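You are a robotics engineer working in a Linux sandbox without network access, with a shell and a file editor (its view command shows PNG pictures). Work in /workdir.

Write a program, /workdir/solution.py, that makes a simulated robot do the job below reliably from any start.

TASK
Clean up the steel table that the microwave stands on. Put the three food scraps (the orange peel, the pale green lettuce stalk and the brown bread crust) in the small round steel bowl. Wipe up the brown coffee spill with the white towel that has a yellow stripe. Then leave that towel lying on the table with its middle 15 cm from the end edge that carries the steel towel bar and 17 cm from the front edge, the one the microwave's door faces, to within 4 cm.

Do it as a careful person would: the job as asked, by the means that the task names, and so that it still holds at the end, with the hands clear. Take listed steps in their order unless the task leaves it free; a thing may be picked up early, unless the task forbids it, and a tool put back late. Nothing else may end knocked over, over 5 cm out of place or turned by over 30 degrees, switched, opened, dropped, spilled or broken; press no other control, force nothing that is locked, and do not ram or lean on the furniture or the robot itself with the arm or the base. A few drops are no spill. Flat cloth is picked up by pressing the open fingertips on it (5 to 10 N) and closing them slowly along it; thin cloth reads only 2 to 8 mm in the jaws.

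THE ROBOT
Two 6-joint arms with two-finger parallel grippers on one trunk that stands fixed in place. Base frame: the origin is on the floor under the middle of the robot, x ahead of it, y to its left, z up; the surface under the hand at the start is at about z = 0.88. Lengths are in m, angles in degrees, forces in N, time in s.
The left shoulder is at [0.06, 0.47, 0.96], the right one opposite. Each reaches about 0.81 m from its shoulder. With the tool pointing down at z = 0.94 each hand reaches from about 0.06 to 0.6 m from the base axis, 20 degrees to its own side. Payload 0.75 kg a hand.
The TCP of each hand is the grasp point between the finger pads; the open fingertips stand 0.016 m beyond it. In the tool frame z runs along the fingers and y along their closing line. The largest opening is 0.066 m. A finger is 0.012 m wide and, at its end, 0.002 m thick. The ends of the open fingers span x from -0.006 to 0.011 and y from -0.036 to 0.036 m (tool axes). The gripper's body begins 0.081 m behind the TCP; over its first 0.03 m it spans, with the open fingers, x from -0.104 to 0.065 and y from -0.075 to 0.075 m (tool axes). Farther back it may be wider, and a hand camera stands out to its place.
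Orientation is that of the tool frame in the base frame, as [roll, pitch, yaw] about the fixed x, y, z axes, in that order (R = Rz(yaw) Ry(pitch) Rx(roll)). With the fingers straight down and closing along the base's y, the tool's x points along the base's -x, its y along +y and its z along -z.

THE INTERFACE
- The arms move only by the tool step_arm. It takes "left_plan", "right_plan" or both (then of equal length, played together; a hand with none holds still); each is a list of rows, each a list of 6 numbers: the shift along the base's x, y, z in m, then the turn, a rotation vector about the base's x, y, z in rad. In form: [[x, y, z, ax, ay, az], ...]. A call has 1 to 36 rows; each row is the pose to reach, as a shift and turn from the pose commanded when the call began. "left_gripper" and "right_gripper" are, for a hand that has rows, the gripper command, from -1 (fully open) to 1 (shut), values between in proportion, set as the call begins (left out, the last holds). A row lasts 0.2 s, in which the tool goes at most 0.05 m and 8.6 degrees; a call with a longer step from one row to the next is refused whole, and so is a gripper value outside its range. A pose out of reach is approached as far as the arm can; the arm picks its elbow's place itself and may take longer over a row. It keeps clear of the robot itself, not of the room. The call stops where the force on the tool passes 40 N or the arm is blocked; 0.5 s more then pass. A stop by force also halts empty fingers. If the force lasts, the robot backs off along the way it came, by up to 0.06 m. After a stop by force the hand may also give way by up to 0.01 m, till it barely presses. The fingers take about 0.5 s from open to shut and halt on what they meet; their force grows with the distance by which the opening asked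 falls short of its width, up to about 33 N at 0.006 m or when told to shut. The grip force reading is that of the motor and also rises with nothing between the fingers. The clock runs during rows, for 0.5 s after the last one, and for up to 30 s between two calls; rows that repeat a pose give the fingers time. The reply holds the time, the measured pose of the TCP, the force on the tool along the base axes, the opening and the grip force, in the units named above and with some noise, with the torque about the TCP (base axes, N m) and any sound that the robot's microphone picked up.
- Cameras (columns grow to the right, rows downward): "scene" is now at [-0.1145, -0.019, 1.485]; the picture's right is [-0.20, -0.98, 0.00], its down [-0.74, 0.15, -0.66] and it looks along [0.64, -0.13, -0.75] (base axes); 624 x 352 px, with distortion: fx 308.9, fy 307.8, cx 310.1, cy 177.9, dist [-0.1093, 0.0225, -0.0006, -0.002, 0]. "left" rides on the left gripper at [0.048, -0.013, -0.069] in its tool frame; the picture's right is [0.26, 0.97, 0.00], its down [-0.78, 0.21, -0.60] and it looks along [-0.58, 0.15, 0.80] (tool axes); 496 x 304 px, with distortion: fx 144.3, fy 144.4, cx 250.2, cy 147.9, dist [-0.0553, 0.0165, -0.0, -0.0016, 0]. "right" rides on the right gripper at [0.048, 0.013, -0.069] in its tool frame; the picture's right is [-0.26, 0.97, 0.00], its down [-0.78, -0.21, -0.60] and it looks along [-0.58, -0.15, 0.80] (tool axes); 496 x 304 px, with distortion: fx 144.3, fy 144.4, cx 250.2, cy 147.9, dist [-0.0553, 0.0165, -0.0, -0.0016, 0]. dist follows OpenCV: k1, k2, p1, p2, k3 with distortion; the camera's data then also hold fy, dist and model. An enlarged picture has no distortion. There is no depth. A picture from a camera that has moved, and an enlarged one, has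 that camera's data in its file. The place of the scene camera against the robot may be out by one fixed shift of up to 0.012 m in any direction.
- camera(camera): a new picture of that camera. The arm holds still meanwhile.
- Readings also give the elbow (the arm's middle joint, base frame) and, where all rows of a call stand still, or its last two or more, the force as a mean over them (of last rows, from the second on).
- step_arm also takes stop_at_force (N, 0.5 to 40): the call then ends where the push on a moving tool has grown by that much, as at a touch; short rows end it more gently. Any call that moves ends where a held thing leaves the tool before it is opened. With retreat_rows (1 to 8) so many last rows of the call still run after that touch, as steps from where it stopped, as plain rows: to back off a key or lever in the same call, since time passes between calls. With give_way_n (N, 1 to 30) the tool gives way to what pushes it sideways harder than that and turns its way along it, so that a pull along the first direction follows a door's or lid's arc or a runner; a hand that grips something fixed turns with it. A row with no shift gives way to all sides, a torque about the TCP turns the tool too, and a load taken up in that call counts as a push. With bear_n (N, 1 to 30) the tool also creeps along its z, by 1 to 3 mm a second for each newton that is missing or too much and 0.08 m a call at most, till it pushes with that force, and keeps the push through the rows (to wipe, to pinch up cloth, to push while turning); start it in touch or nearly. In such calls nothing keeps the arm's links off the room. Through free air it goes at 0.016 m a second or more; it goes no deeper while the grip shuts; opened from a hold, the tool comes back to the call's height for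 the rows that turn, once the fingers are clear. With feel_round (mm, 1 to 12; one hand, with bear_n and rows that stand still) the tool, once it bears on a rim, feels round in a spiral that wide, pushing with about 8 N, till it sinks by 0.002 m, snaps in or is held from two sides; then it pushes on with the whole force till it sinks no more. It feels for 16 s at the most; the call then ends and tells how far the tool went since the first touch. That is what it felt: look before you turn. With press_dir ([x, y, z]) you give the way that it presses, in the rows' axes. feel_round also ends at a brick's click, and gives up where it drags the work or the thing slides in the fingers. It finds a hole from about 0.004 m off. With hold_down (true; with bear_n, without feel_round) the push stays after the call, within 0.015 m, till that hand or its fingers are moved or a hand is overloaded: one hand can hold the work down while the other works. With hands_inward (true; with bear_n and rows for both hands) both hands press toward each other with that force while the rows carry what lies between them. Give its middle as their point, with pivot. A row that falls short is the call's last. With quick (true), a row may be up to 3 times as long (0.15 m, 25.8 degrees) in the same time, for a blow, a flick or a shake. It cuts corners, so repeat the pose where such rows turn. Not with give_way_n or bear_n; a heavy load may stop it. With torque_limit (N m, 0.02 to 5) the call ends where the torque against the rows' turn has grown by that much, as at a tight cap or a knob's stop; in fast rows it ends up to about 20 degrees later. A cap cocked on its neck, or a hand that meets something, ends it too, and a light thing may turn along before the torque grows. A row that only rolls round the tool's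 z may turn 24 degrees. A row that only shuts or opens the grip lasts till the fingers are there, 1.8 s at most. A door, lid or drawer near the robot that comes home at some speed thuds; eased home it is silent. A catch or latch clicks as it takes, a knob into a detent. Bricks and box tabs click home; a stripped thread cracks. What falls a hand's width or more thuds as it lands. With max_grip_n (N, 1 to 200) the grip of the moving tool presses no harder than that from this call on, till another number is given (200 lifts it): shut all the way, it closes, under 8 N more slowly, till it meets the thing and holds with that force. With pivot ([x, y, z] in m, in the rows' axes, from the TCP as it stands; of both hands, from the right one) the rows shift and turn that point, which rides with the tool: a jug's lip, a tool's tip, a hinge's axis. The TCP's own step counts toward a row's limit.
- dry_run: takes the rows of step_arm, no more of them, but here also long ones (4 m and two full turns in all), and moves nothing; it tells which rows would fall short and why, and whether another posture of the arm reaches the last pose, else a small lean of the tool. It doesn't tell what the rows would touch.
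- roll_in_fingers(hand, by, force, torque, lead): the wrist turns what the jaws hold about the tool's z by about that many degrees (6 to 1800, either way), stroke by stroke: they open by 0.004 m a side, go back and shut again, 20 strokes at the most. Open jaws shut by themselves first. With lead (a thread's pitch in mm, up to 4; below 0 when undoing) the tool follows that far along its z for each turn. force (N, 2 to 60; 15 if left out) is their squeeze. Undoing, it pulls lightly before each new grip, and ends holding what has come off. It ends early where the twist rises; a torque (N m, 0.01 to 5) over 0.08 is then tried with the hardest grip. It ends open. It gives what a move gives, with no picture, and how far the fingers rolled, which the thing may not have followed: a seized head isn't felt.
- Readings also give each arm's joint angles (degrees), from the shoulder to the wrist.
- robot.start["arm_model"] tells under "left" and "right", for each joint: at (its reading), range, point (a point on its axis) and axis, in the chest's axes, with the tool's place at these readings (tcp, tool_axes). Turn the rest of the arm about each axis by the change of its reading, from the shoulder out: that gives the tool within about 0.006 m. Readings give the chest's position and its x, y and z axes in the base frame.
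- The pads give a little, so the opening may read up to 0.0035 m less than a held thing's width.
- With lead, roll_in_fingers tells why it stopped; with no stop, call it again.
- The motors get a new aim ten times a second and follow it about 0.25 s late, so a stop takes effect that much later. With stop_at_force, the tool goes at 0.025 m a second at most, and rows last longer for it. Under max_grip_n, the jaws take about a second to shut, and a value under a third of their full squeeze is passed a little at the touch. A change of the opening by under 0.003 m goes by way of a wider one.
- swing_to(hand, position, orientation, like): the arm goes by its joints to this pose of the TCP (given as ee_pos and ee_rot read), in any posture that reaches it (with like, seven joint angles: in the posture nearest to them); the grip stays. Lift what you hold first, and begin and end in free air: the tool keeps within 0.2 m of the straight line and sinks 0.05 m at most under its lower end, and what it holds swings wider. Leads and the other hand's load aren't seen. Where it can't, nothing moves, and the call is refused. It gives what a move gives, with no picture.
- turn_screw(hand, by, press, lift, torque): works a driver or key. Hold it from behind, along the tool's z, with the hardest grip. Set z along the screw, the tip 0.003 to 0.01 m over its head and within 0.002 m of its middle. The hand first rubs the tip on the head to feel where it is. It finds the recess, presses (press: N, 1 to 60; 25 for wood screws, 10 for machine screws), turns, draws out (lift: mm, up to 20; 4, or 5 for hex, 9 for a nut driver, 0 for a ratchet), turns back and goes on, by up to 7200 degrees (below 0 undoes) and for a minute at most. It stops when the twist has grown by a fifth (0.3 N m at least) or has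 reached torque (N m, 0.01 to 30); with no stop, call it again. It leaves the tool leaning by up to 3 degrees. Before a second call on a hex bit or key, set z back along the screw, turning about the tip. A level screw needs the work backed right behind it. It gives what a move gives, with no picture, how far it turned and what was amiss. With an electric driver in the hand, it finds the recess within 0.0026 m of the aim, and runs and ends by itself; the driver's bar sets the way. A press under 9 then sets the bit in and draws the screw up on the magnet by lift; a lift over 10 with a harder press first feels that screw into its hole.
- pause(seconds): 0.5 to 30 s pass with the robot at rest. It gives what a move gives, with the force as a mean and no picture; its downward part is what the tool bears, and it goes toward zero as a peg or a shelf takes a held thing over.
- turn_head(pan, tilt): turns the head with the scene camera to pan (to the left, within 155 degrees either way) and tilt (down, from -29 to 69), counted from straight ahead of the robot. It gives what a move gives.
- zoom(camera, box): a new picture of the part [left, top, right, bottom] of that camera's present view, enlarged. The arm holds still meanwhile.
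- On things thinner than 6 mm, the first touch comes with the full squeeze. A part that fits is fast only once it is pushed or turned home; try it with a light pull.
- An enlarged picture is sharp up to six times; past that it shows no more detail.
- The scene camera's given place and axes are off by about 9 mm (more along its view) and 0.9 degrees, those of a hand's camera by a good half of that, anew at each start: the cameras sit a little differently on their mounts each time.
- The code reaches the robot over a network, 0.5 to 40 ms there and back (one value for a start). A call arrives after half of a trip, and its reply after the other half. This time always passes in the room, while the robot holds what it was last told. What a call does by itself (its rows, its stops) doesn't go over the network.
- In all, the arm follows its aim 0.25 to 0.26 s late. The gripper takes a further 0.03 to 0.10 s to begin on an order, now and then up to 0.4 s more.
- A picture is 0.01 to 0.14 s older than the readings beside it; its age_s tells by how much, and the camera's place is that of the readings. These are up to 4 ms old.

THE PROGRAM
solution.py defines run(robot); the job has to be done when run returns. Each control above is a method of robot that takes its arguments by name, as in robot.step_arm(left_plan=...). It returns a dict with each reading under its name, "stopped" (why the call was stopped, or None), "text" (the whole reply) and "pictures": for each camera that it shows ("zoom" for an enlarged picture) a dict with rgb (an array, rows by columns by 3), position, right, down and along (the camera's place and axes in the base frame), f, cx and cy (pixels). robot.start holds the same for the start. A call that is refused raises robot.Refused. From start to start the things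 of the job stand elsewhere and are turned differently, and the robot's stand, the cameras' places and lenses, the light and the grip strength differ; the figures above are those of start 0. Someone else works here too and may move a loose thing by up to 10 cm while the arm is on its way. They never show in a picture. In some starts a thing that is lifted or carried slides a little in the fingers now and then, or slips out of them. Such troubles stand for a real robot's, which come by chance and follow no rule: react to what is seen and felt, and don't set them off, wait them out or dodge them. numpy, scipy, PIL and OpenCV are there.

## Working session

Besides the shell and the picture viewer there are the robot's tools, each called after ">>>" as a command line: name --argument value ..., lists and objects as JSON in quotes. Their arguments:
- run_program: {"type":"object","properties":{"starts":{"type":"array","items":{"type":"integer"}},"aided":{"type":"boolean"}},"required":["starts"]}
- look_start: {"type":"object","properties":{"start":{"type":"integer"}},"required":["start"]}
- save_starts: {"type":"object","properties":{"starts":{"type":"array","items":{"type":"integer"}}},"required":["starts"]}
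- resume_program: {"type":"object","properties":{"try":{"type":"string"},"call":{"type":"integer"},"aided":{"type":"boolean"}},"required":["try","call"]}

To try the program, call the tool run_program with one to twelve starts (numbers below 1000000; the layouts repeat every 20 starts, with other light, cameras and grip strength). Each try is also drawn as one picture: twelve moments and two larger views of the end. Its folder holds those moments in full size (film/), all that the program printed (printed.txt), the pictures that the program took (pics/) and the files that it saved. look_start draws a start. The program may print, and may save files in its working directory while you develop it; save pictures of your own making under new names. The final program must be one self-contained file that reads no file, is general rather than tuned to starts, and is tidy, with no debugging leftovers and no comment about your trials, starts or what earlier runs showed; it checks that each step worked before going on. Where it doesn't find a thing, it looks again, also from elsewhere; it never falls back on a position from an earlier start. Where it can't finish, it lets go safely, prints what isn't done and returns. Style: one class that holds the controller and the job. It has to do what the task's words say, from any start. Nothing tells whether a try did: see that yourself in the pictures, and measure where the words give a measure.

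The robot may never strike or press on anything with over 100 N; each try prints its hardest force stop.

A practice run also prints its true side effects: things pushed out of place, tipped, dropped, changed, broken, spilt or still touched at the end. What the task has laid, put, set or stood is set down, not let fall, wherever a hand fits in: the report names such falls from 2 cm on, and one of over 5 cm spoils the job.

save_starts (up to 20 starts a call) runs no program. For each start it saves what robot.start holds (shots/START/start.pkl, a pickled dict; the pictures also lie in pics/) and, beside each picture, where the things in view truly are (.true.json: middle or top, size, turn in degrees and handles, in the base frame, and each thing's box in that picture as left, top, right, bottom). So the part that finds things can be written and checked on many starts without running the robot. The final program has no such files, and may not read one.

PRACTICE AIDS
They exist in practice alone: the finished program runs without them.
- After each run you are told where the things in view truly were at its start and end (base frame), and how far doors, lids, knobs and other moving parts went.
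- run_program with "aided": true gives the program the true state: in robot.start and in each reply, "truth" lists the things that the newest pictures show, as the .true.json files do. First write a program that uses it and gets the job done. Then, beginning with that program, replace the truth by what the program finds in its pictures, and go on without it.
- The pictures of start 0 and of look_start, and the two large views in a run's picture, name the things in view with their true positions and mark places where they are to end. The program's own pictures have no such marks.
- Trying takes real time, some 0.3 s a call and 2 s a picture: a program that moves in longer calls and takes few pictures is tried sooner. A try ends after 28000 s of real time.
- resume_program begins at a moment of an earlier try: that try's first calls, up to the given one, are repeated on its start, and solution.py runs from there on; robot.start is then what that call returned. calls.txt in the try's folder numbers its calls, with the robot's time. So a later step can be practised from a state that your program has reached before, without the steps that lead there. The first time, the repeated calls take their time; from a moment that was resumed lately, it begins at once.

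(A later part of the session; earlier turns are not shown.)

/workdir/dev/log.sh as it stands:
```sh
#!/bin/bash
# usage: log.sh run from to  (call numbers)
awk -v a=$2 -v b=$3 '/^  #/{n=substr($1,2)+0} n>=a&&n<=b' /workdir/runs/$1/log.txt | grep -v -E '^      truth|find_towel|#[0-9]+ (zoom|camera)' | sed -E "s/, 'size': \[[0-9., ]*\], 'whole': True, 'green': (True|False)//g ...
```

```bash
cd /workdir; cat dev/p1_vision.py
```

```text
    # ------------------------------------------------------------------ picture geometry

    @staticmethod
    def unit(degrees):
        angle = np.radians(degrees)
        return np.stack([np.cos(angle), np.sin(angle)], axis=-1)

    @staticmethod
    def bearing(vector):
        return np.degrees(np.arctan2(vector[..., 1], vector[..., 0]))

    @staticmethod
    def wrap(degrees, period=360):
        return (degrees + period / 2) % period - period / 2

    @staticmethod
    def at_height(xy, z):
        xy = np.asarray(xy, float)
        return np.concatenate([xy, np.broadcast_to(z, xy.shape[:-1])[..., None]], axis=-1)

    def to_base(self, uv):
        return self.corner + np.asarray(uv) @ self.axes

    def to_table(self, xy):
        return (np.asarray(xy)[..., :2] - self.corner) @ self.axes.T

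    def on_table(self, xy, margin=0.0):
        uv = self.to_table(xy)
        return np.all((uv > margin) & (uv < np.array(TABLE_SIZE) - margin), axis=-1)

    @staticmethod
    def project(pic, points):
        """Pixels of points; those that the lens cannot see land far outside the picture."""
        d = points - pic["position"]
        depth = np.maximum(d @ pic["along"], 1e-3)
        x, y = d @ pic["right"] / depth, d @ pic["down"] / depth
        r2 = x * x + y * y
        k1, k2, p1, p2 = pic.get("dist", np.zeros(5))[:4]
        k = 1 + k1 * r2 + k2 * r2 * r2
        px = np.stack([pic["f"] * (x * k + 2 * p1 * x * y + p2 * (r2 + 2 * x * x)) + pic["cx"],
                       pic.get("fy", pic["f"]) * (y * k + p1 * (r2 + 2 * y * y) + 2 * p2 * x * y)
                       + pic["cy"]], axis=-1)
        return np.clip(px, -2e4, 2e4)

    @staticmethod
    def rays(pic, pixels):
        lens = np.array([[pic["f"], 0, pic["cx"]], [0, pic.get("fy", pic["f"]), pic["cy"]], [0, 0, 1]])
        flat = cv2.undistortPoints(np.array(pixels, float).reshape(-1, 1, 2), lens,
                                   np.array(pic.get("dist", np.zeros(5)), float))[:, 0]
        return flat[:, :1] * pic["right"] + flat[:, 1:] * pic["down"] + pic["along"]

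    def on_plane(self, pic, pixels, z):
        """Where the rays of pixels meet the level plane at z (far away if they never do)."""
        rays = self.rays(pic, pixels)
        reach = (z - pic["position"][2]) / np.minimum(rays[:, 2:], -1e-3)
        return pic["position"][:2] + rays[:, :2] * reach

    def sample(self, pic, image, xy, z):
        """The image's values at a grid of places on a level plane, and which of them it shows."""
        px = self.project(pic, self.at_height(xy, z)).astype(np.float32)
        height, width = image.shape[:2]
        seen = np.all((px > 1) & (px < [width - 2, height - 2]), axis=-1)
        return cv2.remap(image, px[..., 0], px[..., 1], cv2.INTER_LINEAR,
                         borderMode=cv2.BORDER_REPLICATE), seen

    @staticmethod
    def grid(first, second):
        return np.stack(np.meshgrid(first, second), axis=-1)

    def outline_mask(self, pic, points):
        mask = np.zeros(pic["rgb"].shape[:2], np.uint8)
        hull = cv2.convexHull(self.project(pic, points).round().astype(np.int32))
        return cv2.fillConvexPoly(mask, hull, 1) > 0

    @staticmethod
    def smoothed(pic, sigma=0.8):
        return cv2.GaussianBlur(pic["rgb"].astype(np.float32), (0, 0), sigma)

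    def balanced(self, pic):
        """Red, green and blue, with the colour cast taken out by way of the grey steel."""
        rgb = self.smoothed(pic)
        top, low = rgb.max(axis=2), rgb.min(axis=2)
        grey = (low > 0.7 * top) & (top > 70) & (top < 245)
        if grey.sum() > 500:
            cast = np.median(rgb[grey] / rgb[grey].mean(axis=1, keepdims=True), axis=0)
            rgb = rgb / np.clip(cast, 0.9, 1.1).astype(np.float32)
        return cv2.split(rgb)

    @staticmethod
    def blobs(mask, least):
        count, labels, stats, _ = cv2.connectedComponentsWithStats(mask.astype(np.uint8))
        return [labels == i for i in range(1, count) if stats[i, cv2.CC_STAT_AREA] >= least]

    @staticmethod
    def opened(mask):
        return cv2.morphologyEx(mask.astype(np.uint8), cv2.MORPH_OPEN, np.ones((3, 3))) > 0

    @staticmethod
    def pixels_of(mask):
        return np.argwhere(mask)[:, ::-1].astype(float)

    def outline_on_plane(self, pic, mask, z):
        outlines = cv2.findContours(mask.astype(np.uint8), cv2.RETR_EXTERNAL, cv2.CHAIN_APPROX_NONE)[0]
        return self.on_plane(pic, max(outlines, key=len)[:, 0], z).astype(np.float32)

    # ------------------------------------------------------------------ calibration by straight edges

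    def find_edges(self, pic, hand=None):
        """Straight edges as pairs of rays to their ends, leaving out those of a hand's own fingers."""
        scale = 260 if hand else 1.5 * pic["f"]
        middle = np.array([500, 320])
        flat = (self.grid(*map(np.arange, 2 * middle)) - middle) / scale
        frame = np.array([pic["right"], pic["down"]])
        px = self.project(pic, pic["position"] + flat @ frame + pic["along"]).astype(np.float32)
        grey = np.sqrt(255 * pic["rgb"].mean(axis=2, dtype=np.float32))
        straightened = cv2.remap(grey, px, None, cv2.INTER_CUBIC, borderMode=cv2.BORDER_REPLICATE)
        lines = cv2.createLineSegmentDetector(cv2.LSD_REFINE_STD, 0.6).detect(np.uint8(straightened.clip(0, 255)))[0]
        ends = (np.reshape([] if lines is None else lines, (-1, 2, 2)) - middle) / scale
        rays = ends @ frame + pic["along"]
        px = self.project(pic, pic["position"] + rays.mean(axis=1))
        keep = np.all((px > 3) & (px < np.array(grey.shape[::-1]) - 4), axis=1)
        keep &= np.linalg.norm(ends[:, 0] - ends[:, 1], axis=1) > 22 / scale
        if hand:
            x, y = (ends.mean(axis=1) * [1 if hand == "left" else -1, 1]).T
            keep &= ~((x < -0.32 - 0.33 * y) & (y > -0.45)) & ~((x > 0.25 + 0.1 * y) & (y > 0.3 * x - 0.39))
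        return rays[keep] / np.linalg.norm(rays[keep], axis=-1, keepdims=True)

    def fit_angles(self, views, spread):
        """The turns about given axes that make the edges of (edges, axes) views run along the table or upright."""
        rays = np.concatenate([edges for edges, _ in views])
        turns = np.concatenate([np.broadcast_to(axes, (len(edges), *axes.shape)) for edges, axes in views])
        directions = np.vstack([self.at_height(self.axes, 0.0), UP[:3]])
        normals = np.cross(rays[:, 0], rays[:, 1])
        length = np.linalg.norm(normals, axis=1, keepdims=True)
        normals, noise = normals / length, 0.005 + 0.0012 / length
        scale = noise * np.sqrt(np.maximum(1 - (rays.mean(axis=1) @ directions.T) ** 2, 0.06))

        def misfits(angles):
            turned = Rotation.from_rotvec(angles @ turns).apply(normals)
            slopes = np.cross(turned[:, None], directions) @ turns.transpose(0, 2, 1)
            return turned @ directions.T / scale, slopes / scale[..., None]

        misfit, slopes = misfits(np.zeros(len(spread)))
        longest = np.argsort(-length[:, 0])[:300]
        trials = np.array(list(itertools.product(*[np.linspace(-2.7, 2.7, 19) * wide if wide > 0.015 else [0]
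                                                   for wide in spread])))
        off = abs(misfit[longest, :, None] + slopes[longest] @ trials.T).min(axis=1) / (1 + 0.008 / noise[longest])
        votes = (np.exp(-off ** 2 / 2) * length[longest]).sum(axis=0) - 0.03 * ((trials / spread) ** 2).sum(axis=1)
        angles = trials[votes.argmax()]
        for tolerance in (3, 2.5, 2, 1.5, 1.5, 1.5):
            misfit, slopes = misfits(angles)
            nearest = np.arange(len(rays)), abs(misfit).argmin(axis=1)
            weighted = slopes[nearest].T / (1 + (misfit[nearest] / tolerance) ** 2) ** 2 / len(views) ** 0.5
            angles = angles - np.linalg.solve(weighted @ slopes[nearest] + np.diag(spread ** -2),
                                              weighted @ misfit[nearest] + angles / spread ** 2)
        return angles

    @staticmethod
    def corrected(pic, error, pivot):
        """The picture with its camera shifted, and turned about a pivot."""
        turn = Rotation.from_rotvec(error[3:])
        return dict(pic, position=pivot + turn.apply(pic["position"] - pivot) + error[:3],
                    **{axis: turn.apply(np.array(pic[axis])) for axis in ("right", "down", "along")})

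    # ------------------------------------------------------------------ table and microwave

    def find_displays(self, pic):
        """Rays to light blue digits on black within the robot's surroundings."""
        red, green, blue = cv2.split(self.smoothed(pic, 1.2))
        lit = (np.minimum(green, blue) - red > 18) & (green > 0.8 * blue) & (green > 70)
        found = []
        for blob in self.blobs(cv2.dilate(lit.astype(np.uint8), np.ones((7, 7))), 80):
            around = cv2.dilate(blob.astype(np.uint8), np.ones((7, 7))) > blob
            pixel = self.pixels_of(blob & lit).mean(axis=0)
            place = self.on_plane(pic, pixel, DISPLAY_Z)[0]
            if np.median(green[around]) < 60 and np.linalg.norm(place) < 1.5:
                found.append((place, self.rays(pic, pixel)[0]))
        return found

    def find_table(self, pic):
        """Fit the front and end edges of a bright top around the microwave's display."""
        steel = np.log(self.smoothed(pic).min(axis=2) + 10)
        us, vs = np.arange(-0.75, 0.75, 0.01), np.arange(-0.65, 0.55, 0.01)
        corners = self.grid(us, vs)
        plausible = np.all(corners < -0.18, axis=-1)
        best = (0.85, None, None)
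        for (anchor, _), turn in itertools.product(self.find_displays(pic), range(0, 360, 2)):
            axes = self.unit(np.array([turn + 90, turn]))
            if anchor @ axes[1] < 0.2:
                continue
            view, seen = self.sample(pic, steel, anchor + corners @ axes, TABLE_Z)
            across = np.clip(np.roll(view, -1, 1) - np.roll(view, 1, 1), -0.7, 0.7) * seen
            inward = np.clip(np.roll(view, -1, 0) - np.roll(view, 1, 0), -0.7, 0.7) * seen
            front = cv2.blur(inward, (70, 1), anchor=(0, 0))
            end = cv2.blur(across, (1, 55), anchor=(0, 0))
            top = cv2.blur(view, (70, 15), anchor=(0, 0))
            score = (front + end + 0.5 * np.minimum(top - 4.6, 0.2)) * plausible
            at = np.unravel_index(score.argmax(), score.shape)
            if score[at] > best[0]:
                best = (score[at], anchor + corners[at] @ axes, axes)
        if best[1] is not None:
            self.corner, self.axes = best[1:]
        return best[1] is not None

    def refine_table(self, pic):
        """Lay both edges exactly on the step from the bright top to what lies around it."""
        steel = np.log(self.smoothed(pic).min(axis=2) + 10)
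        offsets = np.arange(-0.03, 0.03, 0.001)
        strips = (self.grid(np.arange(0.03, 0.7, 0.005), offsets),
                  self.grid(np.arange(0.03, 0.45, 0.005), offsets)[..., ::-1])
        best = None
        for turn in self.bearing(self.axes[1]) + np.arange(-3, 3.1, 0.25):
            axes = self.unit(np.array([turn + 90, turn]))
            score, shift = 0, []
            for strip in strips:
                view, seen = self.sample(pic, steel, self.corner + strip @ axes, TABLE_Z)
                steps = (np.clip(view[6:] - view[:-6], -1, 1) * seen[3:-3]).mean(axis=1)
                score += steps.max()
                shift.append(offsets[3 + steps.argmax()])
            if best is None or score > best[0]:
                best = (score, self.corner + np.array(shift[::-1]) @ axes, axes)
        self.corner, self.axes = best[1:]

    def find_microwave(self, wide, close):
        """The (u, v) of the display on the microwave's front, from the front's black lower edge."""
        displays = [d for d in self.find_displays(wide) if self.on_table(d[0])]
        if not displays:
            return None
        place, ray = displays[0]
        u, v = self.to_table(place)
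        vs = np.arange(v - 0.05, v + 0.05, 0.001)
        strip = self.to_base(self.grid(np.arange(u, u + 0.35, 0.005), vs))
        view, seen = self.sample(close, np.log(self.smoothed(close).mean(axis=2) + 5), strip, TABLE_Z + 0.005)
        steps = (np.clip(view[:-10] - view[10:], -1, 1) * seen[5:-5]).mean(axis=1)
        front = vs[5 + steps.argmax()]
        along = self.axes @ ray[:2]
        return np.array([u + (front - v) * along[0] / along[1], front])

    # ------------------------------------------------------------------ loose things

    def find_bowl(self, pic, near, span):
        """The middle of the bowl's rim within span of a place, and how much of the rim shows."""
        step = 0.002
        count = int((span + BOWL_RADIUS) / step) + 4
        offsets = self.grid(*[np.arange(-count, count + 1) * step] * 2)
        size = int(BOWL_RADIUS / step) + 3
        spokes = offsets[count - size:count + size + 1, count - size:count + size + 1] @ [1, 1j]
        ring = np.exp(-((abs(spokes) - BOWL_RADIUS) / step) ** 2 / 2)
        ring = ring / ring.sum() * np.exp(2j * np.angle(spokes))
        bright = np.log(self.smoothed(pic, 0.6).mean(axis=2) + 20)
        view, seen = self.sample(pic, bright, near + offsets, TABLE_Z + BOWL_HEIGHT)
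        slope = cv2.Sobel(view, cv2.CV_64F, 1, 0) + 1j * cv2.Sobel(view, cv2.CV_64F, 0, 1)
        edges = slope ** 2 / (abs(slope) ** 2 + 0.3 ** 2) * seen
        score = cv2.filter2D(edges.real, -1, ring.real) + cv2.filter2D(edges.imag, -1, ring.imag)
        score *= (np.linalg.norm(offsets, axis=-1) < span) & self.on_table(near + offsets)
        at = np.unravel_index(score.argmax(), score.shape)
        return near + offsets[at], score[at]

    def bowl_mask(self, pic, bowl):
        circle = self.unit(np.arange(0, 360, 10))
        return self.outline_mask(pic, np.vstack([
            self.at_height(bowl + (BOWL_RADIUS + 0.003) * circle, TABLE_Z + BOWL_HEIGHT),
            self.at_height(bowl + 0.058 * circle, TABLE_Z + 0.02),
            self.at_height(bowl + 0.04 * circle, TABLE_Z)]))

    def food_colours(self, pic):
        """Masks of pale green and of orange to brown."""
        red, green, blue = self.balanced(pic)
        yellow = (green - blue) / (green + 15)
        bleached = (green > 0.88 * green.max()) & (2 * green - red - blue > 0.08 * green) & (green > red)
        pale_green = (green > 0.97 * red) & (yellow > 0.17) & (green > 40) | bleached
        warm = ((yellow > 0.27) & (green <= 0.97 * red) & (green > 0.52 * red) & (red > 50)
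                & (green - blue > 0.7 * (red - green)))
        return pale_green, warm

    def find_scraps(self, pic, hidden=False):
        """Scraps as rectangles around their lit tops, outside the hidden part of the picture."""
        red, green, blue = self.balanced(pic)
        hidden = np.broadcast_to(hidden, red.shape)
        cut = cv2.dilate(np.pad(hidden, 1, constant_values=True).astype(np.uint8), np.ones((5, 5)))[1:-1, 1:-1] > 0
        pale_green, warm = self.food_colours(pic)
        found = []
        for mask, shade in itertools.product((pale_green | warm, pale_green, warm), (0.62, 0.3, 0.8)):
            for blob in self.blobs(self.opened(mask & ~hidden), 40):
                top = self.opened(blob & (green > shade * np.percentile(green[blob], 75)))
                if top.sum() < 30:
                    continue
                outline = self.outline_on_plane(pic, top, TABLE_Z + SCRAP_HEIGHT - 0.003)
                middle, size, turn = cv2.minAreaRect(outline)
                stripe = np.median(blue[top] / (green[top] + 1)) < 0.27 and np.median(green[top] / red[top]) > 0.85
                if (self.on_table(middle, -0.02) and not stripe and 0.01 < min(size) < 0.055
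                        and 0.024 < max(size) < 0.075 and cv2.contourArea(outline) > 0.68 * size[0] * size[1]
                        and all(np.linalg.norm(other["xy"] - middle) > 0.022 for other in found)):
                    found.append({"xy": np.array(middle), "turn": turn + 90 * (size[1] > size[0]),
                                  "size": np.sort(size)[::-1] + 0.002, "whole": not (blob & cut).any()})
        return found

    def find_towel(self, pic):
        """The towel's middle and turn, from its stripe and the side on which the cloth lies."""
        red, green, blue = self.balanced(pic)
        stripe = (blue < 0.36 * green) & (green > 0.76 * red) & (green < 1.1 * red) & (green > 70)
        best = None
        for blob in self.blobs(cv2.dilate(stripe.astype(np.uint8), np.ones((5, 5))), 60):
            places = self.on_plane(pic, self.pixels_of(blob & stripe), TABLE_Z + 0.007)
            middle = places.mean(axis=0)
            along, across = np.linalg.eigh(np.cov(places.T))[1].T[::-1]
            ends = np.percentile((places - middle) @ along, [0.5, 99.5])
            length = ends[1] - ends[0]
            if self.on_table(middle, -0.02) and 0.08 < length < 0.3 and (best is None or length > best[0]):
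                best = (length, middle + along * ends.mean(), along, across)
        if best is None:
            return None
        _, middle, along, across = best
        white = np.minimum(np.minimum(red, green), blue)

        def likeness(side):
            patch = self.grid(np.linspace(-0.06, 0.06, 15), np.linspace(0.025, 0.125, 15))
            places = middle + patch @ np.array([along, side * across])
            view, seen = self.sample(pic, white, places, TABLE_Z + 0.005)
            level = np.percentile(view * seen * self.on_table(places), [15, 85])
            known = self.towel_side is not None and side * across @ self.towel_side > 0.5
            return known, 2 * level[0] - level[1]

        self.towel_side = inward = max((1, -1), key=likeness) * across
        return {"xy": middle + STRIPE_TO_MIDDLE * inward, "turn": self.bearing(along), "inward": inward,
                "size": TOWEL_SIZE}

    def find_spill(self, pic):
        """The outline, in (u, v), of the largest dark brown patch on the table."""
        red, green, blue = self.balanced(pic)
        brown = (blue < 0.3 * red - 1) & (green < 0.6 * red) & (red > 12)
        best = (0.0006, None)
        for blob in self.blobs(self.opened(brown), 60):
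            places = self.on_plane(pic, self.pixels_of(blob), TABLE_Z).astype(np.float32)
            outline = cv2.convexHull(places)[:, 0]
            area = cv2.contourArea(outline)
            if self.on_table(outline).all() and best[0] < area < 0.03:
                best = (area, self.to_table(outline))
        return best[1]
```

```bash
cd /workdir; ls runs | tail -10; for s in 137 138 131 135 120 125 128 130; do echo == $s; grep -n -E "max_grip_n': 5" -A3 runs/021_start$s/log.txt | grep -v -E "truth|camera|zoom" | cut -c1-200 | grep -E "#|TROUBLE"; done
```

```text
020_start111
020_start118
021_start120
021_start125
021_start128
021_start130
021_start131
021_start135
021_start137
021_start138
== 137
65:  #32 t47.1 l n7 d[0. 0. 0.] {'max_grip_n': 5, 'left_gripper': 1.0} [0.5224, -0.0402, 0.9015] [173.0, 50.7, 96.3] F [-2.9, 2.6, 5.0] w 0.05 3.8  
66-  #33 t48.2 l n3 d[ 6. -5. 61.]  [0.5263, -0.0455, 0.9321] [173.9, 51.8, 96.3] F [-3.7, 1.6, -6.4] w 0.05 4.1  
67-  #34 t49.7 l n5 d[-17.  44.  17.]  [0.5117, -0.004, 0.9548] [177.0, 47.5, 99.3] F [17.9, -14.5, -2.6] w 0.05 4.0  
132:  #68 t101.5 r n7 d[0. 0. 0.] {'max_grip_n': 5, 'right_gripper': 1.0} [0.5252, -0.145, 0.8962] [178.7, 15.3, -149.7] F [8.2, 5.8, 10.1] w 0.0417 3.3  
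133-  #69 t102.8 r n3 d[ 6.  4. 48.]  [0.5295, -0.1424, 0.9174] [178.7, 15.2, -149.7] F [5.2, 4.3, -5.1] w 0.0265 0.0  
134-  #70 t104.3 r n5 d[-17. -12.  42.]  [0.514, -0.1528, 0.9599] [178.7, 13.7, -149.3] F [-1.1, 0.3, -8.5] w 0.0 0.1  
135-pick_up TROUBLE the scrap slipped out of the fingers
169:  #86 t134.6 r n7 d[0. 0. 0.] {'max_grip_n': 5, 'right_gripper': 1.0} [0.5923, -0.1746, 0.8957] [178.3, 22.7, -147.6] F [3.1, 1.4, 6.7] w 0.0236 4.0  
170-  #87 t135.7 r n3 d[ 7.  4. 53.]  [0.5969, -0.1719, 0.9177] [178.2, 23.1, -147.5] F [-0.6, -0.8, -9.1] w 0.0235 4.0  
171-  #88 t137.2 r n5 d[-28. -15.  31.]  [0.5734, -0.1848, 0.9575] [178.2, 21.3, -147.3] F [20.3, 11.3, 0.2] w 0.0235 3.8  
217:  #113 t182.3 l n7 d[0. 0. 0.] {'max_grip_n': 5, 'left_gripper': 1.0} [0.4683, -0.0803, 0.8997] [176.0, 49.8, 103.6] F [1.5, -2.9, 8.3] w 0.0238 4.9  
218-  #114 t183.4 l n3 d[ 6. -7. 61.]  [0.4755, -0.082, 0.9192] [175.4, 49.9, 103.4] F [0.4, 0.3, -8.8] w 0.0236 3.9  
219-  #115 t185.2 l n6 d[-18.  45.  29.]  [0.4593, -0.0399, 0.9593] [176.7, 47.5, 104.5] F [13.6, -14.4, -4.1] w 0.0236 3.6  
272:  #142 t228.2 r n7 d[0. 0. 0.] {'max_grip_n': 5, 'right_gripper': 1.0} [0.7193, -0.1636, 0.891] [178.0, 50.8, -153.1] F [7.0, 1.5, 4.4] w 0.0445 3.4  
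273-  #143 t229.3 r n3 d[ 7.  3. 68.]  [0.7254, -0.1597, 0.9226] [176.9, 52.0, -154.0] F [-1.2, -1.4, -8.0] w 0.0445 3.5  
274-  #144 t230.9 r n5 d[-45. -22.  15.]  [0.6845, -0.1799, 0.95] [177.9, 48.6, -153.2] F [22.6, 9.1, -3.0] w 0.0444 3.6  
321:  #170 t276.2 l n7 d[0. 0. 0.] {'max_grip_n': 5, 'left_gripper': 1.0} [0.4854, -0.0782, 0.8999] [175.9, 49.2, 108.0] F [-9.5, 9.7, 2.6] w 0.0391 5.3  
322-  #171 t277.3 l n3 d[ 5. -7. 63.]  [0.4896, -0.0837, 0.9251] [175.5, 49.9, 107.7] F [0.1, 0.1, -8.8] w 0.0391 5.4  
323-  #172 t278.8 l n5 d[-23.  42.  22.]  [0.4663, -0.0467, 0.9596] [176.9, 47.4, 108.2] F [14.2, -16.4, -2.2] w 0.0391 5.1  
== 138
64:  #30 t49.5 r n7 d[0. 0. 0.] {'max_grip_n': 5, 'right_gripper': 1.0} [0.4068, -0.18, 0.8952] [-178.1, 3.2, 140.3] F [-1.0, -1.6, 10.4] w 0.0573 4.7  
65-  #31 t51.1 r n3 d[ 4.  3. 37.]  [0.4076, -0.1804, 0.9112] [-177.6, 2.9, 140.3] F [1.8, 2.6, -7.5] w 0.039 0.1  
66-  #32 t52.6 r n5 d[-1.  0. 50.]  [0.4084, -0.1797, 0.9592] [-178.1, 3.0, 140.4] F [-1.6, -2.3, -8.9] w 0.018 0.0  
106:  #51 t94.2 r n7 d[0. 0. 0.] {'max_grip_n': 5, 'right_gripper': 1.0} [0.4068, -0.1806, 0.8953] [-177.8, 2.8, 141.3] F [-4.7, -4.6, 1.4] w 0.0235 3.5  
107-  #52 t95.3 r n3 d[ 4.  3. 37.]  [0.4058, -0.181, 0.9135] [-177.3, 2.5, 141.3] F [-3.2, -1.7, -9.9] w 0.0235 3.6  
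108-  #53 t96.9 r n5 d[ 0.  0. 48.]  [0.4088, -0.1785, 0.959] [-178.6, 2.8, 141.2] F [-1.6, -1.5, -9.6] w 0.0235 4.5  
204:  #104 t182.9 l n7 d[0. 0. 0.] {'max_grip_n': 5, 'left_gripper': 1.0} [0.2917, -0.1925, 0.9048] [-178.0, 54.3, 116.0] F [-0.3, 2.2, 6.5] w 0.0493 4.0  
205-  #105 t184.0 l n3 d[ 4. -8. 63.]  [0.2965, -0.1982, 0.9263] [-178.5, 54.6, 115.8] F [-0.7, 2.2, -8.7] w 0.0493 4.0  
206-  #106 t185.8 l n6 d[-16.  46.  29.]  [0.2833, -0.1549, 0.9683] [-179.2, 50.8, 115.9] F [8.1, -23.0, -2.1] w 0.0493 4.5  
310:  #156 t275.2 l n7 d[0. 0. 0.] {'max_grip_n': 5, 'left_gripper': 1.0} [0.5208, 0.0442, 0.9003] [-174.9, 51.5, 174.0] F [-0.7, 0.1, 7.2] w 0.0457 3.0  
311-  #157 t276.8 l n3 d[ 6. -6. 53.]  [0.5243, 0.0395, 0.9186] [-174.7, 51.4, 174.2] F [1.0, -2.8, -7.5] w 0.0435 6.3  
312-  #158 t278.9 l n6 d[-43.  17.  37.]  [0.4865, 0.054, 0.9642] [-176.4, 49.5, 173.3] F [-5.3, 7.3, -0.2] w 0.0345 0.1 STOP stopped in row 6 (left hand): the held thing left the tool; the commanded 
313-pick_up TROUBLE what the left hand held slipped out
== 131
92:  #41 t62.0 l n7 d[0. 0. 0.] {'max_grip_n': 5, 'left_gripper': 1.0} [0.5098, 0.3667, 0.8966] [176.2, -0.9, 111.1] F [8.2, -0.4, 8.2] w 0.045 3.7  
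93-  #42 t63.2 l n3 d[ 4. -1. 36.]  [0.506, 0.3661, 0.907] [177.7, -1.9, 111.4] F [0.3, 0.0, -9.5] w 0.0325 0.0  
94-  #43 t64.6 l n2 d[-0.  0. 14.]  [0.5068, 0.3663, 0.9254] [176.0, -2.0, 111.6] F [3.0, -0.2, -7.4] w 0.0117 0.1  
95-  #44 t65.9 l n4 d[-1. -1. 36.]  [0.507, 0.364, 0.9581] [175.9, -0.7, 111.1] F [0.1, -0.4, -9.1] w 0.0 0.0  
138:  #68 t107.7 l n7 d[0. 0. 0.] {'max_grip_n': 5, 'left_gripper': 1.0} [0.2659, 0.4637, 0.8972] [174.9, 0.6, 119.2] F [-4.4, -0.8, 24.0] w 0.0603 4.2  
139-  #69 t108.8 l n3 d[-5.  1. 19.]  [0.2581, 0.4662, 0.9089] [178.7, -1.2, 119.1] F [1.3, -0.5, -11.3] w 0.0481 0.0  
140-  #70 t109.8 l n2 d[ 0.  0. 13.]  [0.2594, 0.4659, 0.9204] [176.0, -1.2, 119.3] F [1.6, 0.7, -11.8] w 0.0333 0.0  
141-  #71 t111.4 l n4 d[10. -0. 41.]  [0.2696, 0.4657, 0.9612] [176.4, -0.7, 119.6] F [3.4, 0.6, -11.0] w 0.0086 0.0  
187:  #96 t156.2 l n7 d[0. 0. 0.] {'max_grip_n': 5, 'left_gripper': 1.0} [0.2654, 0.464, 0.8971] [175.1, 0.6, 119.1] F [-4.6, -1.6, 18.7] w 0.0598 4.2  
188-  #97 t157.6 l n3 d[-5.  1. 19.]  [0.2566, 0.4655, 0.9089] [178.5, -1.2, 119.3] F [3.6, -0.9, -8.0] w 0.0447 0.1  
189-  #98 t158.5 l n2 d[ 0.  0. 13.]  [0.2595, 0.4667, 0.9203] [176.3, -1.3, 119.7] F [2.4, 1.5, -11.3] w 0.0296 0.1  
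190-  #99 t160.1 l n4 d[10. -1. 41.]  [0.2676, 0.4643, 0.9601] [176.2, -0.6, 119.7] F [2.5, -1.9, -7.3] w 0.0 0.1  
227:  #117 t195.4 l n7 d[0. 0. 0.] {'max_grip_n': 5, 'left_gripper': 1.0} [0.5078, 0.3549, 0.8966] [-176.2, 1.0, -72.5] F [0.2, 0.3, 5.4] w 0.0237 3.5  
228-  #118 t196.5 l n3 d[ 4. -1. 36.]  [0.5073, 0.3553, 0.9086] [-177.3, 1.8, -72.4] F [0.0, 0.6, -10.6] w 0.0234 3.4  
229-  #119 t197.5 l n2 d[-0.  0. 13.]  [0.5075, 0.3555, 0.9216] [-176.3, 1.5, -72.3] F [0.9, 0.2, -8.7] w 0.0234 3.4  
230-  #120 t198.8 l n4 d[-2.  1. 40.]  [0.5079, 0.3548, 0.9628] [-175.9, 0.9, -72.8] F [-0.7, -0.9, -9.8] w 0.0234 3.2  
305:  #169 t270.5 l n7 d[0. 0. 0.] {'max_grip_n': 5, 'left_gripper': 1.0} [0.2616, 0.4503, 0.8971] [-175.6, 0.0, -64.0] F [0.6, 0.0, 4.8] w 0.0333 5.2  
306-  #170 t271.6 l n3 d[-5.  1. 19.]  [0.2519, 0.4522, 0.9078] [-178.6, 1.9, -63.7] F [2.7, 0.8, -11.6] w 0.0333 4.9  
307-  #171 t272.5 l n2 d[ 0.  0. 14.]  [0.2525, 0.4519, 0.921] [-176.4, 2.0, -63.5] F [3.0, 0.5, -11.4] w 0.0333 4.8  
308-  #172 t273.9 l n4 d[11. -1. 40.]  [0.2656, 0.4489, 0.9622] [-175.9, 0.7, -63.6] F [1.7, -1.4, -10.3] w 0.0333 4.8  
372:  #210 t329.7 l n7 d[0. 0. 0.] {'max_grip_n': 5, 'left_gripper': 1.0} [0.5188, 0.5687, 0.892] [177.4, 49.3, 177.9] F [-1.7, -3.3, 5.2] w 0.0411 5.0  
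373-  #211 t330.8 l n3 d[ 7.  4. 41.]  [0.5194, 0.5747, 0.9091] [177.1, 48.8, 178.6] F [1.6, 1.4, -6.5] w 0.0408 3.9  
374-  #212 t331.8 l n2 d[ 0.  1. 11.]  [0.5195, 0.5753, 0.9203] [177.2, 48.9, 179.0] F [0.4, 2.9, -6.9] w 0.0408 4.2  
375-  #213 t333.4 l n5 d[-40.  -2.  33.]  [0.4848, 0.5738, 0.9631] [177.0, 47.8, 177.3] F [14.5, 3.2, -4.1] w 0.0408 3.9  
== 135
61:  #28 t41.0 r n7 d[0. 0. 0.] {'max_grip_n': 5, 'right_gripper': 1.0} [0.6142, -0.1686, 0.8997] [179.2, 28.8, -140.4] F [-4.9, -1.6, 6.1] w 0.0232 5.5  
62-  #29 t42.2 r n3 d[ 7.  4. 54.]  [0.6213, -0.1694, 0.9225] [-180.0, 29.4, -139.9] F [-4.4, -1.6, -8.1] w 0.0232 5.0  
63-  #30 t43.8 r n5 d[-29. -21.  28.]  [0.595, -0.1865, 0.956] [179.2, 26.9, -140.4] F [22.2, 11.5, 0.0] w 0.0232 6.0  
121:  #62 t99.0 r n7 d[0. 0. 0.] {'max_grip_n': 5, 'right_gripper': 1.0} [0.4613, -0.0857, 0.9001] [178.7, 12.7, -100.9] F [4.7, 1.8, 11.9] w 0.0575 2.7  
122-  #63 t100.6 r n3 d[ 5.  4. 46.]  [0.4639, -0.0823, 0.9205] [178.8, 13.0, -100.6] F [12.8, 9.4, -1.3] w 0.0405 0.1  
123-  #64 t102.0 r n4 d[ -6. -13.  42.]  [0.4563, -0.0921, 0.9579] [178.2, 12.1, -100.3] F [-0.6, -0.1, -8.2] w 0.0193 0.1  
160:  #80 t138.0 r n7 d[0. 0. 0.] {'max_grip_n': 5, 'right_gripper': 1.0} [0.4632, -0.0869, 0.9] [178.7, 12.9, -101.4] F [-5.6, -6.2, 5.3] w 0.0414 2.8  
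161-  #81 t139.2 r n3 d[ 5.  4. 46.]  [0.4654, -0.0841, 0.9203] [178.5, 13.0, -101.4] F [-4.6, -4.1, -7.4] w 0.0334 3.3  
162-  #82 t140.5 r n4 d[ -8. -12.  42.]  [0.457, -0.0927, 0.9573] [178.5, 12.5, -101.2] F [-1.7, -0.3, -9.1] w 0.0334 3.0  
218:  #112 t190.6 r n7 d[0. 0. 0.] {'max_grip_n': 5, 'right_gripper': 1.0} [0.6666, -0.3476, 0.8938] [-178.3, 43.6, 151.1] F [-3.6, 0.0, 7.7] w 0.0396 3.7  
219-  #113 t191.8 r n3 d[ 7.  3. 52.]  [0.6696, -0.3446, 0.9104] [-179.2, 43.0, 150.6] F [-1.3, 0.1, -8.4] w 0.0393 3.2  
220-  #114 t193.5 r n6 d[-39.  11.  37.]  [0.6379, -0.3349, 0.9561] [-177.1, 42.1, 151.7] F [21.0, 8.7, -2.9] w 0.0393 3.6  
== 120
61:  #28 t41.8 l n7 d[0. 0. 0.] {'max_grip_n': 5, 'left_gripper': 1.0} [0.4666, -0.0369, 0.8989] [175.1, 34.2, 116.1] F [-6.2, 6.8, 3.8] w 0.0494 3.9  
62-  #29 t42.9 l n3 d[ 6. -6. 56.]  [0.4685, -0.0423, 0.9189] [175.4, 34.7, 115.7] F [-2.4, 2.8, -8.9] w 0.0494 3.6  
63-  #30 t44.4 l n5 d[-19.  33.  33.]  [0.4529, -0.014, 0.9631] [175.8, 31.8, 116.6] F [18.0, -21.4, 0.4] w 0.0494 2.9  
128:  #64 t95.6 r n7 d[0. 0. 0.] {'max_grip_n': 5, 'right_gripper': 1.0} [0.6009, -0.0791, 0.9012] [177.5, 39.8, -138.8] F [5.9, 5.7, 9.2] w 0.0391 5.3  
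129-  #65 t96.8 r n3 d[ 7.  5. 58.]  [0.6083, -0.079, 0.9261] [178.6, 40.2, -137.9] F [5.0, 2.5, -4.4] w 0.0391 5.1  
130-  #66 t98.4 r n5 d[-29. -29.  27.]  [0.5813, -0.1044, 0.9562] [177.5, 36.6, -139.0] F [20.3, 13.0, -1.7] w 0.0391 4.4  
201:  #102 t164.5 l n7 d[0. 0. 0.] {'max_grip_n': 5, 'left_gripper': 1.0} [0.4826, -0.089, 0.8948] [173.4, 49.3, 103.0] F [4.7, -4.4, 7.5] w 0.0403 4.2  
202-  #103 t165.6 l n3 d[ 6. -6. 63.]  [0.4871, -0.0908, 0.9133] [172.9, 49.4, 102.3] F [-3.0, 1.4, -9.6] w 0.0399 3.9  
203-  #104 t167.4 l n6 d[-19.  43.  33.]  [0.4718, -0.0531, 0.9594] [174.7, 47.0, 103.7] F [18.0, -20.9, -1.7] w 0.0399 3.8  
261:  #136 t219.3 r n7 d[0. 0. 0.] {'max_grip_n': 5, 'right_gripper': 1.0} [0.6481, -0.1836, 0.9006] [176.2, 38.4, 176.3] F [-2.4, -2.7, 5.1] w 0.0236 4.4  
262-  #137 t220.4 r n3 d[ 7.  4. 56.]  [0.6518, -0.1767, 0.9261] [175.2, 38.8, 175.5] F [-5.5, -3.8, -8.9] w 0.0236 4.1  
263-  #138 t221.9 r n5 d[-40.  -6.  27.]  [0.6164, -0.18, 0.96] [177.5, 36.2, 177.7] F [22.7, 14.2, -0.5] w 0.0236 4.2  
335:  #175 t290.9 l n7 d[0. 0. 0.] {'max_grip_n': 5, 'left_gripper': 1.0} [0.4952, -0.101, 0.8951] [172.5, 53.8, 107.8] F [-3.9, 4.5, 5.5] w 0.0232 5.7  
336-  #176 t292.1 l n3 d[ 6. -7. 66.]  [0.4971, -0.1056, 0.916] [172.4, 53.9, 107.1] F [-1.4, 1.8, -8.9] w 0.0232 5.7  
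337-  #177 t293.8 l n6 d[-22.  45.  29.]  [0.4784, -0.065, 0.9592] [174.0, 51.0, 108.6] F [19.6, -19.9, -3.2] w 0.0232 5.9  
== 125
63:  #30 t47.2 l n7 d[0. 0. 0.] {'max_grip_n': 5, 'left_gripper': 1.0} [0.4248, -0.004, 0.9023] [-177.6, 22.9, 112.5] F [-9.5, 9.9, 4.3] w 0.0494 3.7  
64-  #31 t48.4 l n3 d[ 5. -6. 50.]  [0.4296, -0.0058, 0.9219] [-178.0, 23.1, 112.1] F [-3.4, 3.6, -8.7] w 0.0493 3.0  
65-  #32 t49.9 l n5 d[-8. 21. 42.]  [0.4219, 0.0125, 0.9618] [-177.6, 20.9, 112.5] F [-1.4, 0.5, -8.1] w 0.0493 3.1  
128:  #64 t100.9 r n7 d[0. 0. 0.] {'max_grip_n': 5, 'right_gripper': 1.0} [0.5757, -0.171, 0.9001] [-179.0, 22.4, -171.4] F [-3.6, -5.9, 8.1] w 0.0238 3.1  
129-  #65 t102.6 r n3 d[ 6.  4. 50.]  [0.5759, -0.1611, 0.9202] [-179.8, 22.6, -171.6] F [-2.3, -1.8, -6.7] w 0.0232 6.0  
130-  #66 t104.1 r n5 d[-26.  -8.  37.]  [0.5561, -0.1677, 0.9599] [-179.4, 21.3, -170.9] F [20.5, 13.2, -0.5] w 0.0232 5.4  
176:  #91 t151.6 l n7 d[0. 0. 0.] {'max_grip_n': 5, 'left_gripper': 1.0} [0.4844, -0.0568, 0.9039] [-176.8, 46.9, 107.9] F [5.0, -3.7, 6.7] w 0.0232 6.4  
177-  #92 t152.7 l n3 d[ 5. -6. 60.]  [0.4888, -0.0594, 0.9263] [-177.5, 47.2, 107.6] F [-2.8, 1.8, -10.0] w 0.0232 5.5  
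178-  #93 t154.9 l n5 d[-19.  39.  26.]  [0.4717, -0.0257, 0.9621] [-175.6, 44.6, 108.1] F [17.0, -17.4, -1.0] w 0.0232 5.9  
263:  #138 t228.3 r n7 d[0. 0. 0.] {'max_grip_n': 5, 'right_gripper': 1.0} [0.6588, -0.0509, 0.896] [-177.1, 53.3, -127.2] F [1.7, -1.0, 4.4] w 0.0398 5.7  
264-  #139 t229.4 r n3 d[ 7.  4. 67.]  [0.6614, -0.0446, 0.9275] [-178.0, 54.6, -127.4] F [-8.6, -3.6, -7.0] w 0.0397 4.7  
265-  #140 t231.0 r n5 d[-32. -36.  18.]  [0.6325, -0.0786, 0.9519] [-178.9, 50.8, -128.1] F [24.5, 14.8, -2.2] w 0.0397 5.5  
338:  #178 t299.2 l n7 d[0. 0. 0.] {'max_grip_n': 5, 'left_gripper': 1.0} [0.4861, -0.0518, 0.9033] [-176.7, 42.5, 118.2] F [-4.3, 5.3, 4.2] w 0.0397 5.5  
339-  #179 t300.4 l n3 d[ 5. -6. 60.]  [0.4898, -0.0563, 0.9269] [-176.7, 43.0, 118.0] F [-1.1, 1.7, -9.2] w 0.0396 6.0  
340-  #180 t301.9 l n5 d[-21.  38.  24.]  [0.471, -0.0229, 0.9619] [-176.1, 40.2, 117.3] F [17.1, -18.6, -1.4] w 0.0396 5.5  
379:  #198 t336.2 l n7 d[0. 0. 0.] {'max_grip_n': 5, 'left_gripper': 1.0} [0.5025, 0.0077, 0.9025] [-177.0, 34.1, 124.9] F [-0.5, 0.1, 6.3] w 0.0394 4.0  
380-  #199 t337.4 l n3 d[ 6. -6. 55.]  [0.5066, 0.0047, 0.9237] [-177.0, 34.5, 124.8] F [-2.4, 1.5, -9.2] w 0.0394 3.6  
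381-  #200 t338.9 l n5 d[-23.  30.  29.]  [0.4861, 0.0299, 0.9609] [-176.5, 31.7, 125.0] F [13.8, -14.6, -2.5] w 0.0394 4.5  
== 128
63:  #30 t44.6 r n7 d[0. 0. 0.] {'max_grip_n': 5, 'right_gripper': 1.0} [0.4016, -0.2305, 0.8957] [-178.6, 0.1, -162.3] F [1.8, 1.9, 8.1] w 0.0334 4.9  
64-  #31 t45.8 r n3 d[ 3.  2. 34.]  [0.4018, -0.2323, 0.9106] [-178.6, -0.9, -162.4] F [0.0, -0.6, -9.3] w 0.0331 4.2  
65-  #32 t46.7 r n2 d[-0. -0. 10.]  [0.4019, -0.2323, 0.9209] [-178.5, -0.9, -162.4] F [-0.7, 0.8, -8.8] w 0.0331 4.2  
66-  #33 t48.0 r n4 d[-0. -1. 40.]  [0.4043, -0.232, 0.9616] [-179.3, 0.1, -161.9] F [-0.9, -0.5, -9.6] w 0.0331 4.7  
127:  #68 t107.1 r n7 d[0. 0. 0.] {'max_grip_n': 5, 'right_gripper': 1.0} [0.4765, -0.1011, 0.8963] [-175.8, 36.4, -118.1] F [1.4, 0.3, 6.2] w 0.0 0.1  
128-pick_up TROUBLE the fingers closed on nothing
129-  #69 t109.1 r n5 d[0. 0. 0.] {'right_gripper': -1.0} [0.4775, -0.102, 0.8965] [-175.8, 36.4, -118.3] F [0.9, 0.1, 6.5] w 0.0657 0.2  
130-  #70 t110.4 r n4 d[ 6.  4. 52.]  [0.4817, -0.0985, 0.9247] [-175.3, 36.6, -117.8] F [-1.1, -0.1, -8.5] w 0.0657 0.0  
193:  #96 t161.1 l n7 d[0. 0. 0.] {'max_grip_n': 5, 'left_gripper': 1.0} [0.465, -0.0196, 0.9031] [173.3, 43.7, 132.2] F [0.7, -3.9, 6.6] w 0.0391 5.1  
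194-  #97 t162.2 l n3 d[ 6. -6. 55.]  [0.4709, -0.0203, 0.9225] [171.9, 43.3, 131.1] F [-0.4, 0.1, -9.4] w 0.0391 4.7  
195-  #98 t164.0 l n5 d[-31.  31.  34.]  [0.4438, 0.0065, 0.9667] [172.8, 41.8, 132.9] F [13.1, -16.6, -2.5] w 0.0391 4.7  
285:  #148 t244.9 r n7 d[0. 0. 0.] {'max_grip_n': 5, 'right_gripper': 1.0} [0.3031, -0.291, 0.8998] [-176.6, 33.1, 177.6] F [-1.5, 3.1, 6.6] w 0.0236 3.7  
286-  #149 t246.1 r n3 d[-0. -1. 24.]  [0.2987, -0.2949, 0.9137] [-175.4, 32.0, 178.3] F [1.6, -1.7, -10.0] w 0.0236 2.9  
287-  #150 t247.0 r n2 d[-0. -1.  8.]  [0.2983, -0.2939, 0.9211] [-175.4, 31.6, 178.4] F [0.1, 0.3, -10.5] w 0.0236 3.2  
288-  #151 t248.5 r n5 d[-18.   7.  45.]  [0.2829, -0.2877, 0.968] [-176.6, 33.2, 177.4] F [2.4, 0.2, -9.1] w 0.0236 2.8  
== 130
61:  #28 t43.3 l n7 d[0. 0. 0.] {'max_grip_n': 5, 'left_gripper': 1.0} [0.4382, -0.0445, 0.9007] [179.4, 35.2, 149.0] F [-1.1, -1.0, 5.5] w 0.0489 5.6  
62-  #29 t44.5 l n3 d[ 4. -7. 55.]  [0.4423, -0.0465, 0.9229] [178.6, 35.6, 148.9] F [-0.3, 2.0, -8.6] w 0.0489 5.8  
63-  #30 t46.0 l n5 d[-29.  21.  31.]  [0.4179, -0.0309, 0.9648] [178.2, 33.2, 148.8] F [13.1, -21.9, 0.2] w 0.0489 5.9  
120:  #61 t100.1 l n7 d[0. 0. 0.] {'max_grip_n': 5, 'left_gripper': 1.0} [0.3806, -0.0242, 0.8999] [-179.8, 50.6, -168.0] F [-1.5, -0.8, 5.1] w 0.0267 2.9  
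121-  #62 t101.8 l n3 d[ 2. -6. 47.]  [0.3818, -0.0249, 0.9171] [179.8, 50.2, -167.9] F [-1.4, 3.3, -8.2] w 0.0246 5.2  
122-  #63 t103.5 l n6 d[-35.  -2.  50.]  [0.3506, -0.028, 0.967] [-179.7, 50.1, -167.8] F [0.1, 1.8, -7.8] w 0.0246 5.6  
211:  #107 t173.5 r n7 d[0. 0. 0.] {'max_grip_n': 5, 'right_gripper': 1.0} [0.6669, -0.1933, 0.8941] [177.7, 43.2, -158.0] F [5.5, 3.0, 6.4] w 0.0396 4.2  
212-  #108 t174.6 r n3 d[ 8.  4. 60.]  [0.6704, -0.1888, 0.914] [177.5, 43.4, -158.1] F [-4.3, 0.1, -9.4] w 0.0396 4.5  
213-  #109 t176.2 r n5 d[-40. -23.  29.]  [0.6375, -0.2109, 0.9582] [178.1, 41.5, -157.8] F [21.4, 10.6, -1.4] w 0.0396 4.2  
300:  #156 t253.9 l n7 d[0. 0. 0.] {'max_grip_n': 5, 'left_gripper': 1.0} [0.441, -0.0602, 0.8967] [177.0, 37.2, 105.6] F [5.7, -5.3, 8.4] w 0.0393 6.6  
301-  #157 t255.0 l n3 d[ 6. -6. 57.]  [0.443, -0.0648, 0.9167] [177.4, 37.5, 105.6] F [-1.4, 1.4, -8.0] w 0.039 6.2  
302-  #158 t256.6 l n5 d[-15.  38.  33.]  [0.4319, -0.0306, 0.9612] [177.9, 35.0, 105.9] F [12.6, -16.6, -1.2] w 0.039 6.0  
```

```bash
cd /workdir; dev/log.sh 021_start131 34 42 200 | grep -v -E "calibrate|find_bowl"; dev/log.sh 021_start131 61 69 200 | grep -v -E "calibrate|find_bowl";  dev/log.sh 021_start131 110 118 200 | grep -v -E "calibrate|find_bowl"; dev/log.sh 021_start138 23 31 200 | grep -v -E "calibrate|find_bowl"
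```

```text
check_scrap ['left', {[0.4946, 0.3569], 110.0434, 'size': [0.0612, 0.026], 'whole': True}] [-0.0004, -0.0049]
  #35 t49.1 l n5 d[ 3. -0.  0.] {'bear_n': 3} [0.5055, 0.3656, 0.9187] [177.0, -1.3, 110.7] F [3.1, -1.9, 6.2] w 0.066 0.1  
  #36 t50.6 l n5 d[ 1. -1.  0.] {'bear_n': 3} [0.5071, 0.3649, 0.911] [177.0, -1.3, 110.8] F [3.7, -0.8, 6.6] w 0.066 0.0  
  #37 t51.9 l n4 d[0. 0. 0.] {'bear_n': 3} [0.5069, 0.3653, 0.9042] [177.0, -1.3, 110.8] F [2.9, -1.2, 7.2] w 0.066 0.1  
  #38 t53.0 l n3 d[0. 0. 0.] {'bear_n': 3} [0.5069, 0.3654, 0.9011] [177.0, -1.3, 110.8] F [3.9, 0.4, 7.0] w 0.066 0.1  
  #39 t54.2 l n3 d[0. 0. 0.] {'bear_n': 3} [0.5068, 0.3653, 0.8986] [177.0, -1.3, 110.8] F [2.8, -1.3, 6.3] w 0.066 0.1  
  #40 t55.3 l n3 d[0. 0. 0.] {'bear_n': 3} [0.507, 0.3652, 0.8967] [176.9, -1.2, 110.9] F [5.2, -2.1, 10.4] w 0.0655 0.0  
sink ['left', [0.4946, 0.3569, 0.896, -70.2971, 0.0]] -> 0.0006 
  #41 t62.0 l n7 d[0. 0. 0.] {'max_grip_n': 5, 'left_gripper': 1.0} [0.5098, 0.3667, 0.8966] [176.2, -0.9, 111.1] F [8.2, -0.4, 8.2] w 0.045 3.7  
  #42 t63.2 l n3 d[ 4. -1. 36.]  [0.506, 0.3661, 0.907] [177.7, -1.9, 111.4] F [0.3, 0.0, -9.5] w 0.0325 0.0  
  #61 t94.0 l n5 d[0. 0. 0.] {'bear_n': 3} [0.2682, 0.4648, 0.9094] [174.5, 0.7, 119.1] F [0.4, 0.5, 8.3] w 0.0658 0.1  
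  #62 t95.4 l n4 d[0. 0. 0.] {'bear_n': 3} [0.2684, 0.4648, 0.9066] [174.6, 0.7, 119.1] F [-0.3, -0.2, 8.5] w 0.0658 0.1  
  #63 t96.5 l n3 d[0. 0. 0.] {'bear_n': 3} [0.2683, 0.4645, 0.9044] [174.6, 0.7, 119.1] F [0.8, 0.3, 8.3] w 0.0658 0.0  
  #64 t97.6 l n3 d[0. 0. 0.] {'bear_n': 3} [0.2681, 0.4645, 0.9021] [174.6, 0.7, 119.1] F [1.0, 1.5, 8.8] w 0.0658 0.2  
  #65 t98.7 l n3 d[0. 0. 0.] {'bear_n': 3} [0.2682, 0.4646, 0.9004] [174.6, 0.7, 119.1] F [0.5, 1.3, 8.6] w 0.0658 0.1  
  #66 t99.8 l n3 d[0. 0. 0.] {'bear_n': 3} [0.268, 0.4646, 0.8989] [174.6, 0.7, 119.1] F [-0.5, -0.4, 8.6] w 0.0658 0.1  
  #67 t100.9 l n3 d[0. 0. 0.] {'bear_n': 3} [0.2682, 0.4645, 0.8979] [174.5, 0.7, 119.1] F [-0.8, 1.0, 15.2] w 0.0658 0.0  
sink ['left', [0.2576, 0.4567, 0.896, -61.6555, 0.0]] -> 0.0019 
  #68 t107.7 l n7 d[0. 0. 0.] {'max_grip_n': 5, 'left_gripper': 1.0} [0.2659, 0.4637, 0.8972] [174.9, 0.6, 119.2] F [-4.4, -0.8, 24.0] w 0.0603 4.2  
  #69 t108.8 l n3 d[-5.  1. 19.]  [0.2581, 0.4662, 0.9089] [178.7, -1.2, 119.1] F [1.3, -0.5, -11.3] w 0.0481 0.0  
check_scrap ['left', {[0.4945, 0.3485], 110.5989, 'size': [0.0611, 0.0263], 'whole': True}] [-0.0064, -0.0147]
  #112 t183.8 l n5 d[ 1. -2.  0.] {'bear_n': 3} [0.5057, 0.3563, 0.9197] [-176.6, 1.3, -72.5] F [2.8, 0.3, 6.0] w 0.066 0.0  
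  #113 t185.3 l n5 d[ 1. -0.  0.] {'bear_n': 3} [0.5072, 0.3555, 0.9113] [-176.4, 1.2, -72.5] F [2.8, -0.1, 5.7] w 0.066 0.1  
  #114 t186.8 l n5 d[0. 0. 0.] {'bear_n': 3} [0.5072, 0.3554, 0.9061] [-176.4, 1.2, -72.5] F [2.9, -1.3, 7.6] w 0.066 0.1  
  #115 t188.0 l n3 d[0. 0. 0.] {'bear_n': 3} [0.5072, 0.3552, 0.901] [-176.4, 1.1, -72.5] F [3.3, -0.4, 6.6] w 0.066 0.1  
  #116 t189.1 l n3 d[0. 0. 0.] {'bear_n': 3} [0.5075, 0.3549, 0.8976] [-176.4, 1.2, -72.5] F [3.2, -1.4, 7.6] w 0.066 0.0  
sink ['left', [0.4945, 0.3485, 0.896, 105.7374, 0.0]] -> 0.0016 
  #117 t195.4 l n7 d[0. 0. 0.] {'max_grip_n': 5, 'left_gripper': 1.0} [0.5078, 0.3549, 0.8966] [-176.2, 1.0, -72.5] F [0.2, 0.3, 5.4] w 0.0237 3.5  
  #118 t196.5 l n3 d[ 4. -1. 36.]  [0.5073, 0.3553, 0.9086] [-177.3, 1.8, -72.4] F [0.0, 0.6, -10.6] w 0.0234 3.4  
check_scrap ['right', {[0.4041, -0.169], 138.079, 'size': [0.0608, 0.0244], 'whole': True}] [0.0122, 0.0018]
  #25 t37.0 r n5 d[1. 1. 0.] {'bear_n': 3} [0.4067, -0.1802, 0.923] [-178.3, 3.3, 140.5] F [3.1, 3.3, 6.5] w 0.066 0.0  
  #26 t38.5 r n5 d[0. 1. 0.] {'bear_n': 3} [0.407, -0.1798, 0.9132] [-178.2, 3.3, 140.5] F [3.2, 3.7, 6.2] w 0.066 0.0  
  #27 t40.0 r n5 d[-0.  0.  0.] {'bear_n': 3} [0.4074, -0.1794, 0.9038] [-178.2, 3.2, 140.3] F [3.7, 3.2, 6.8] w 0.066 0.0  
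  #28 t41.1 r n3 d[0. 0. 0.] {'bear_n': 3} [0.4071, -0.1797, 0.8983] [-178.2, 3.2, 140.4] F [3.9, 4.4, 5.9] w 0.066 0.1  
  #29 t42.2 r n3 d[0. 0. 0.] {'bear_n': 3} [0.4072, -0.1797, 0.8952] [-178.2, 3.2, 140.3] F [5.6, 4.9, 11.5] w 0.066 0.0  
sink ['right', [0.4041, -0.169, 0.896, -42.8765, 0.0]] -> -0.0009 
  #30 t49.5 r n7 d[0. 0. 0.] {'max_grip_n': 5, 'right_gripper': 1.0} [0.4068, -0.18, 0.8952] [-178.1, 3.2, 140.3] F [-1.0, -1.6, 10.4] w 0.0573 4.7  
  #31 t51.1 r n3 d[ 4.  3. 37.]  [0.4076, -0.1804, 0.9112] [-177.6, 2.9, 140.3] F [1.8, 2.6, -7.5] w 0.039 0.1  
```

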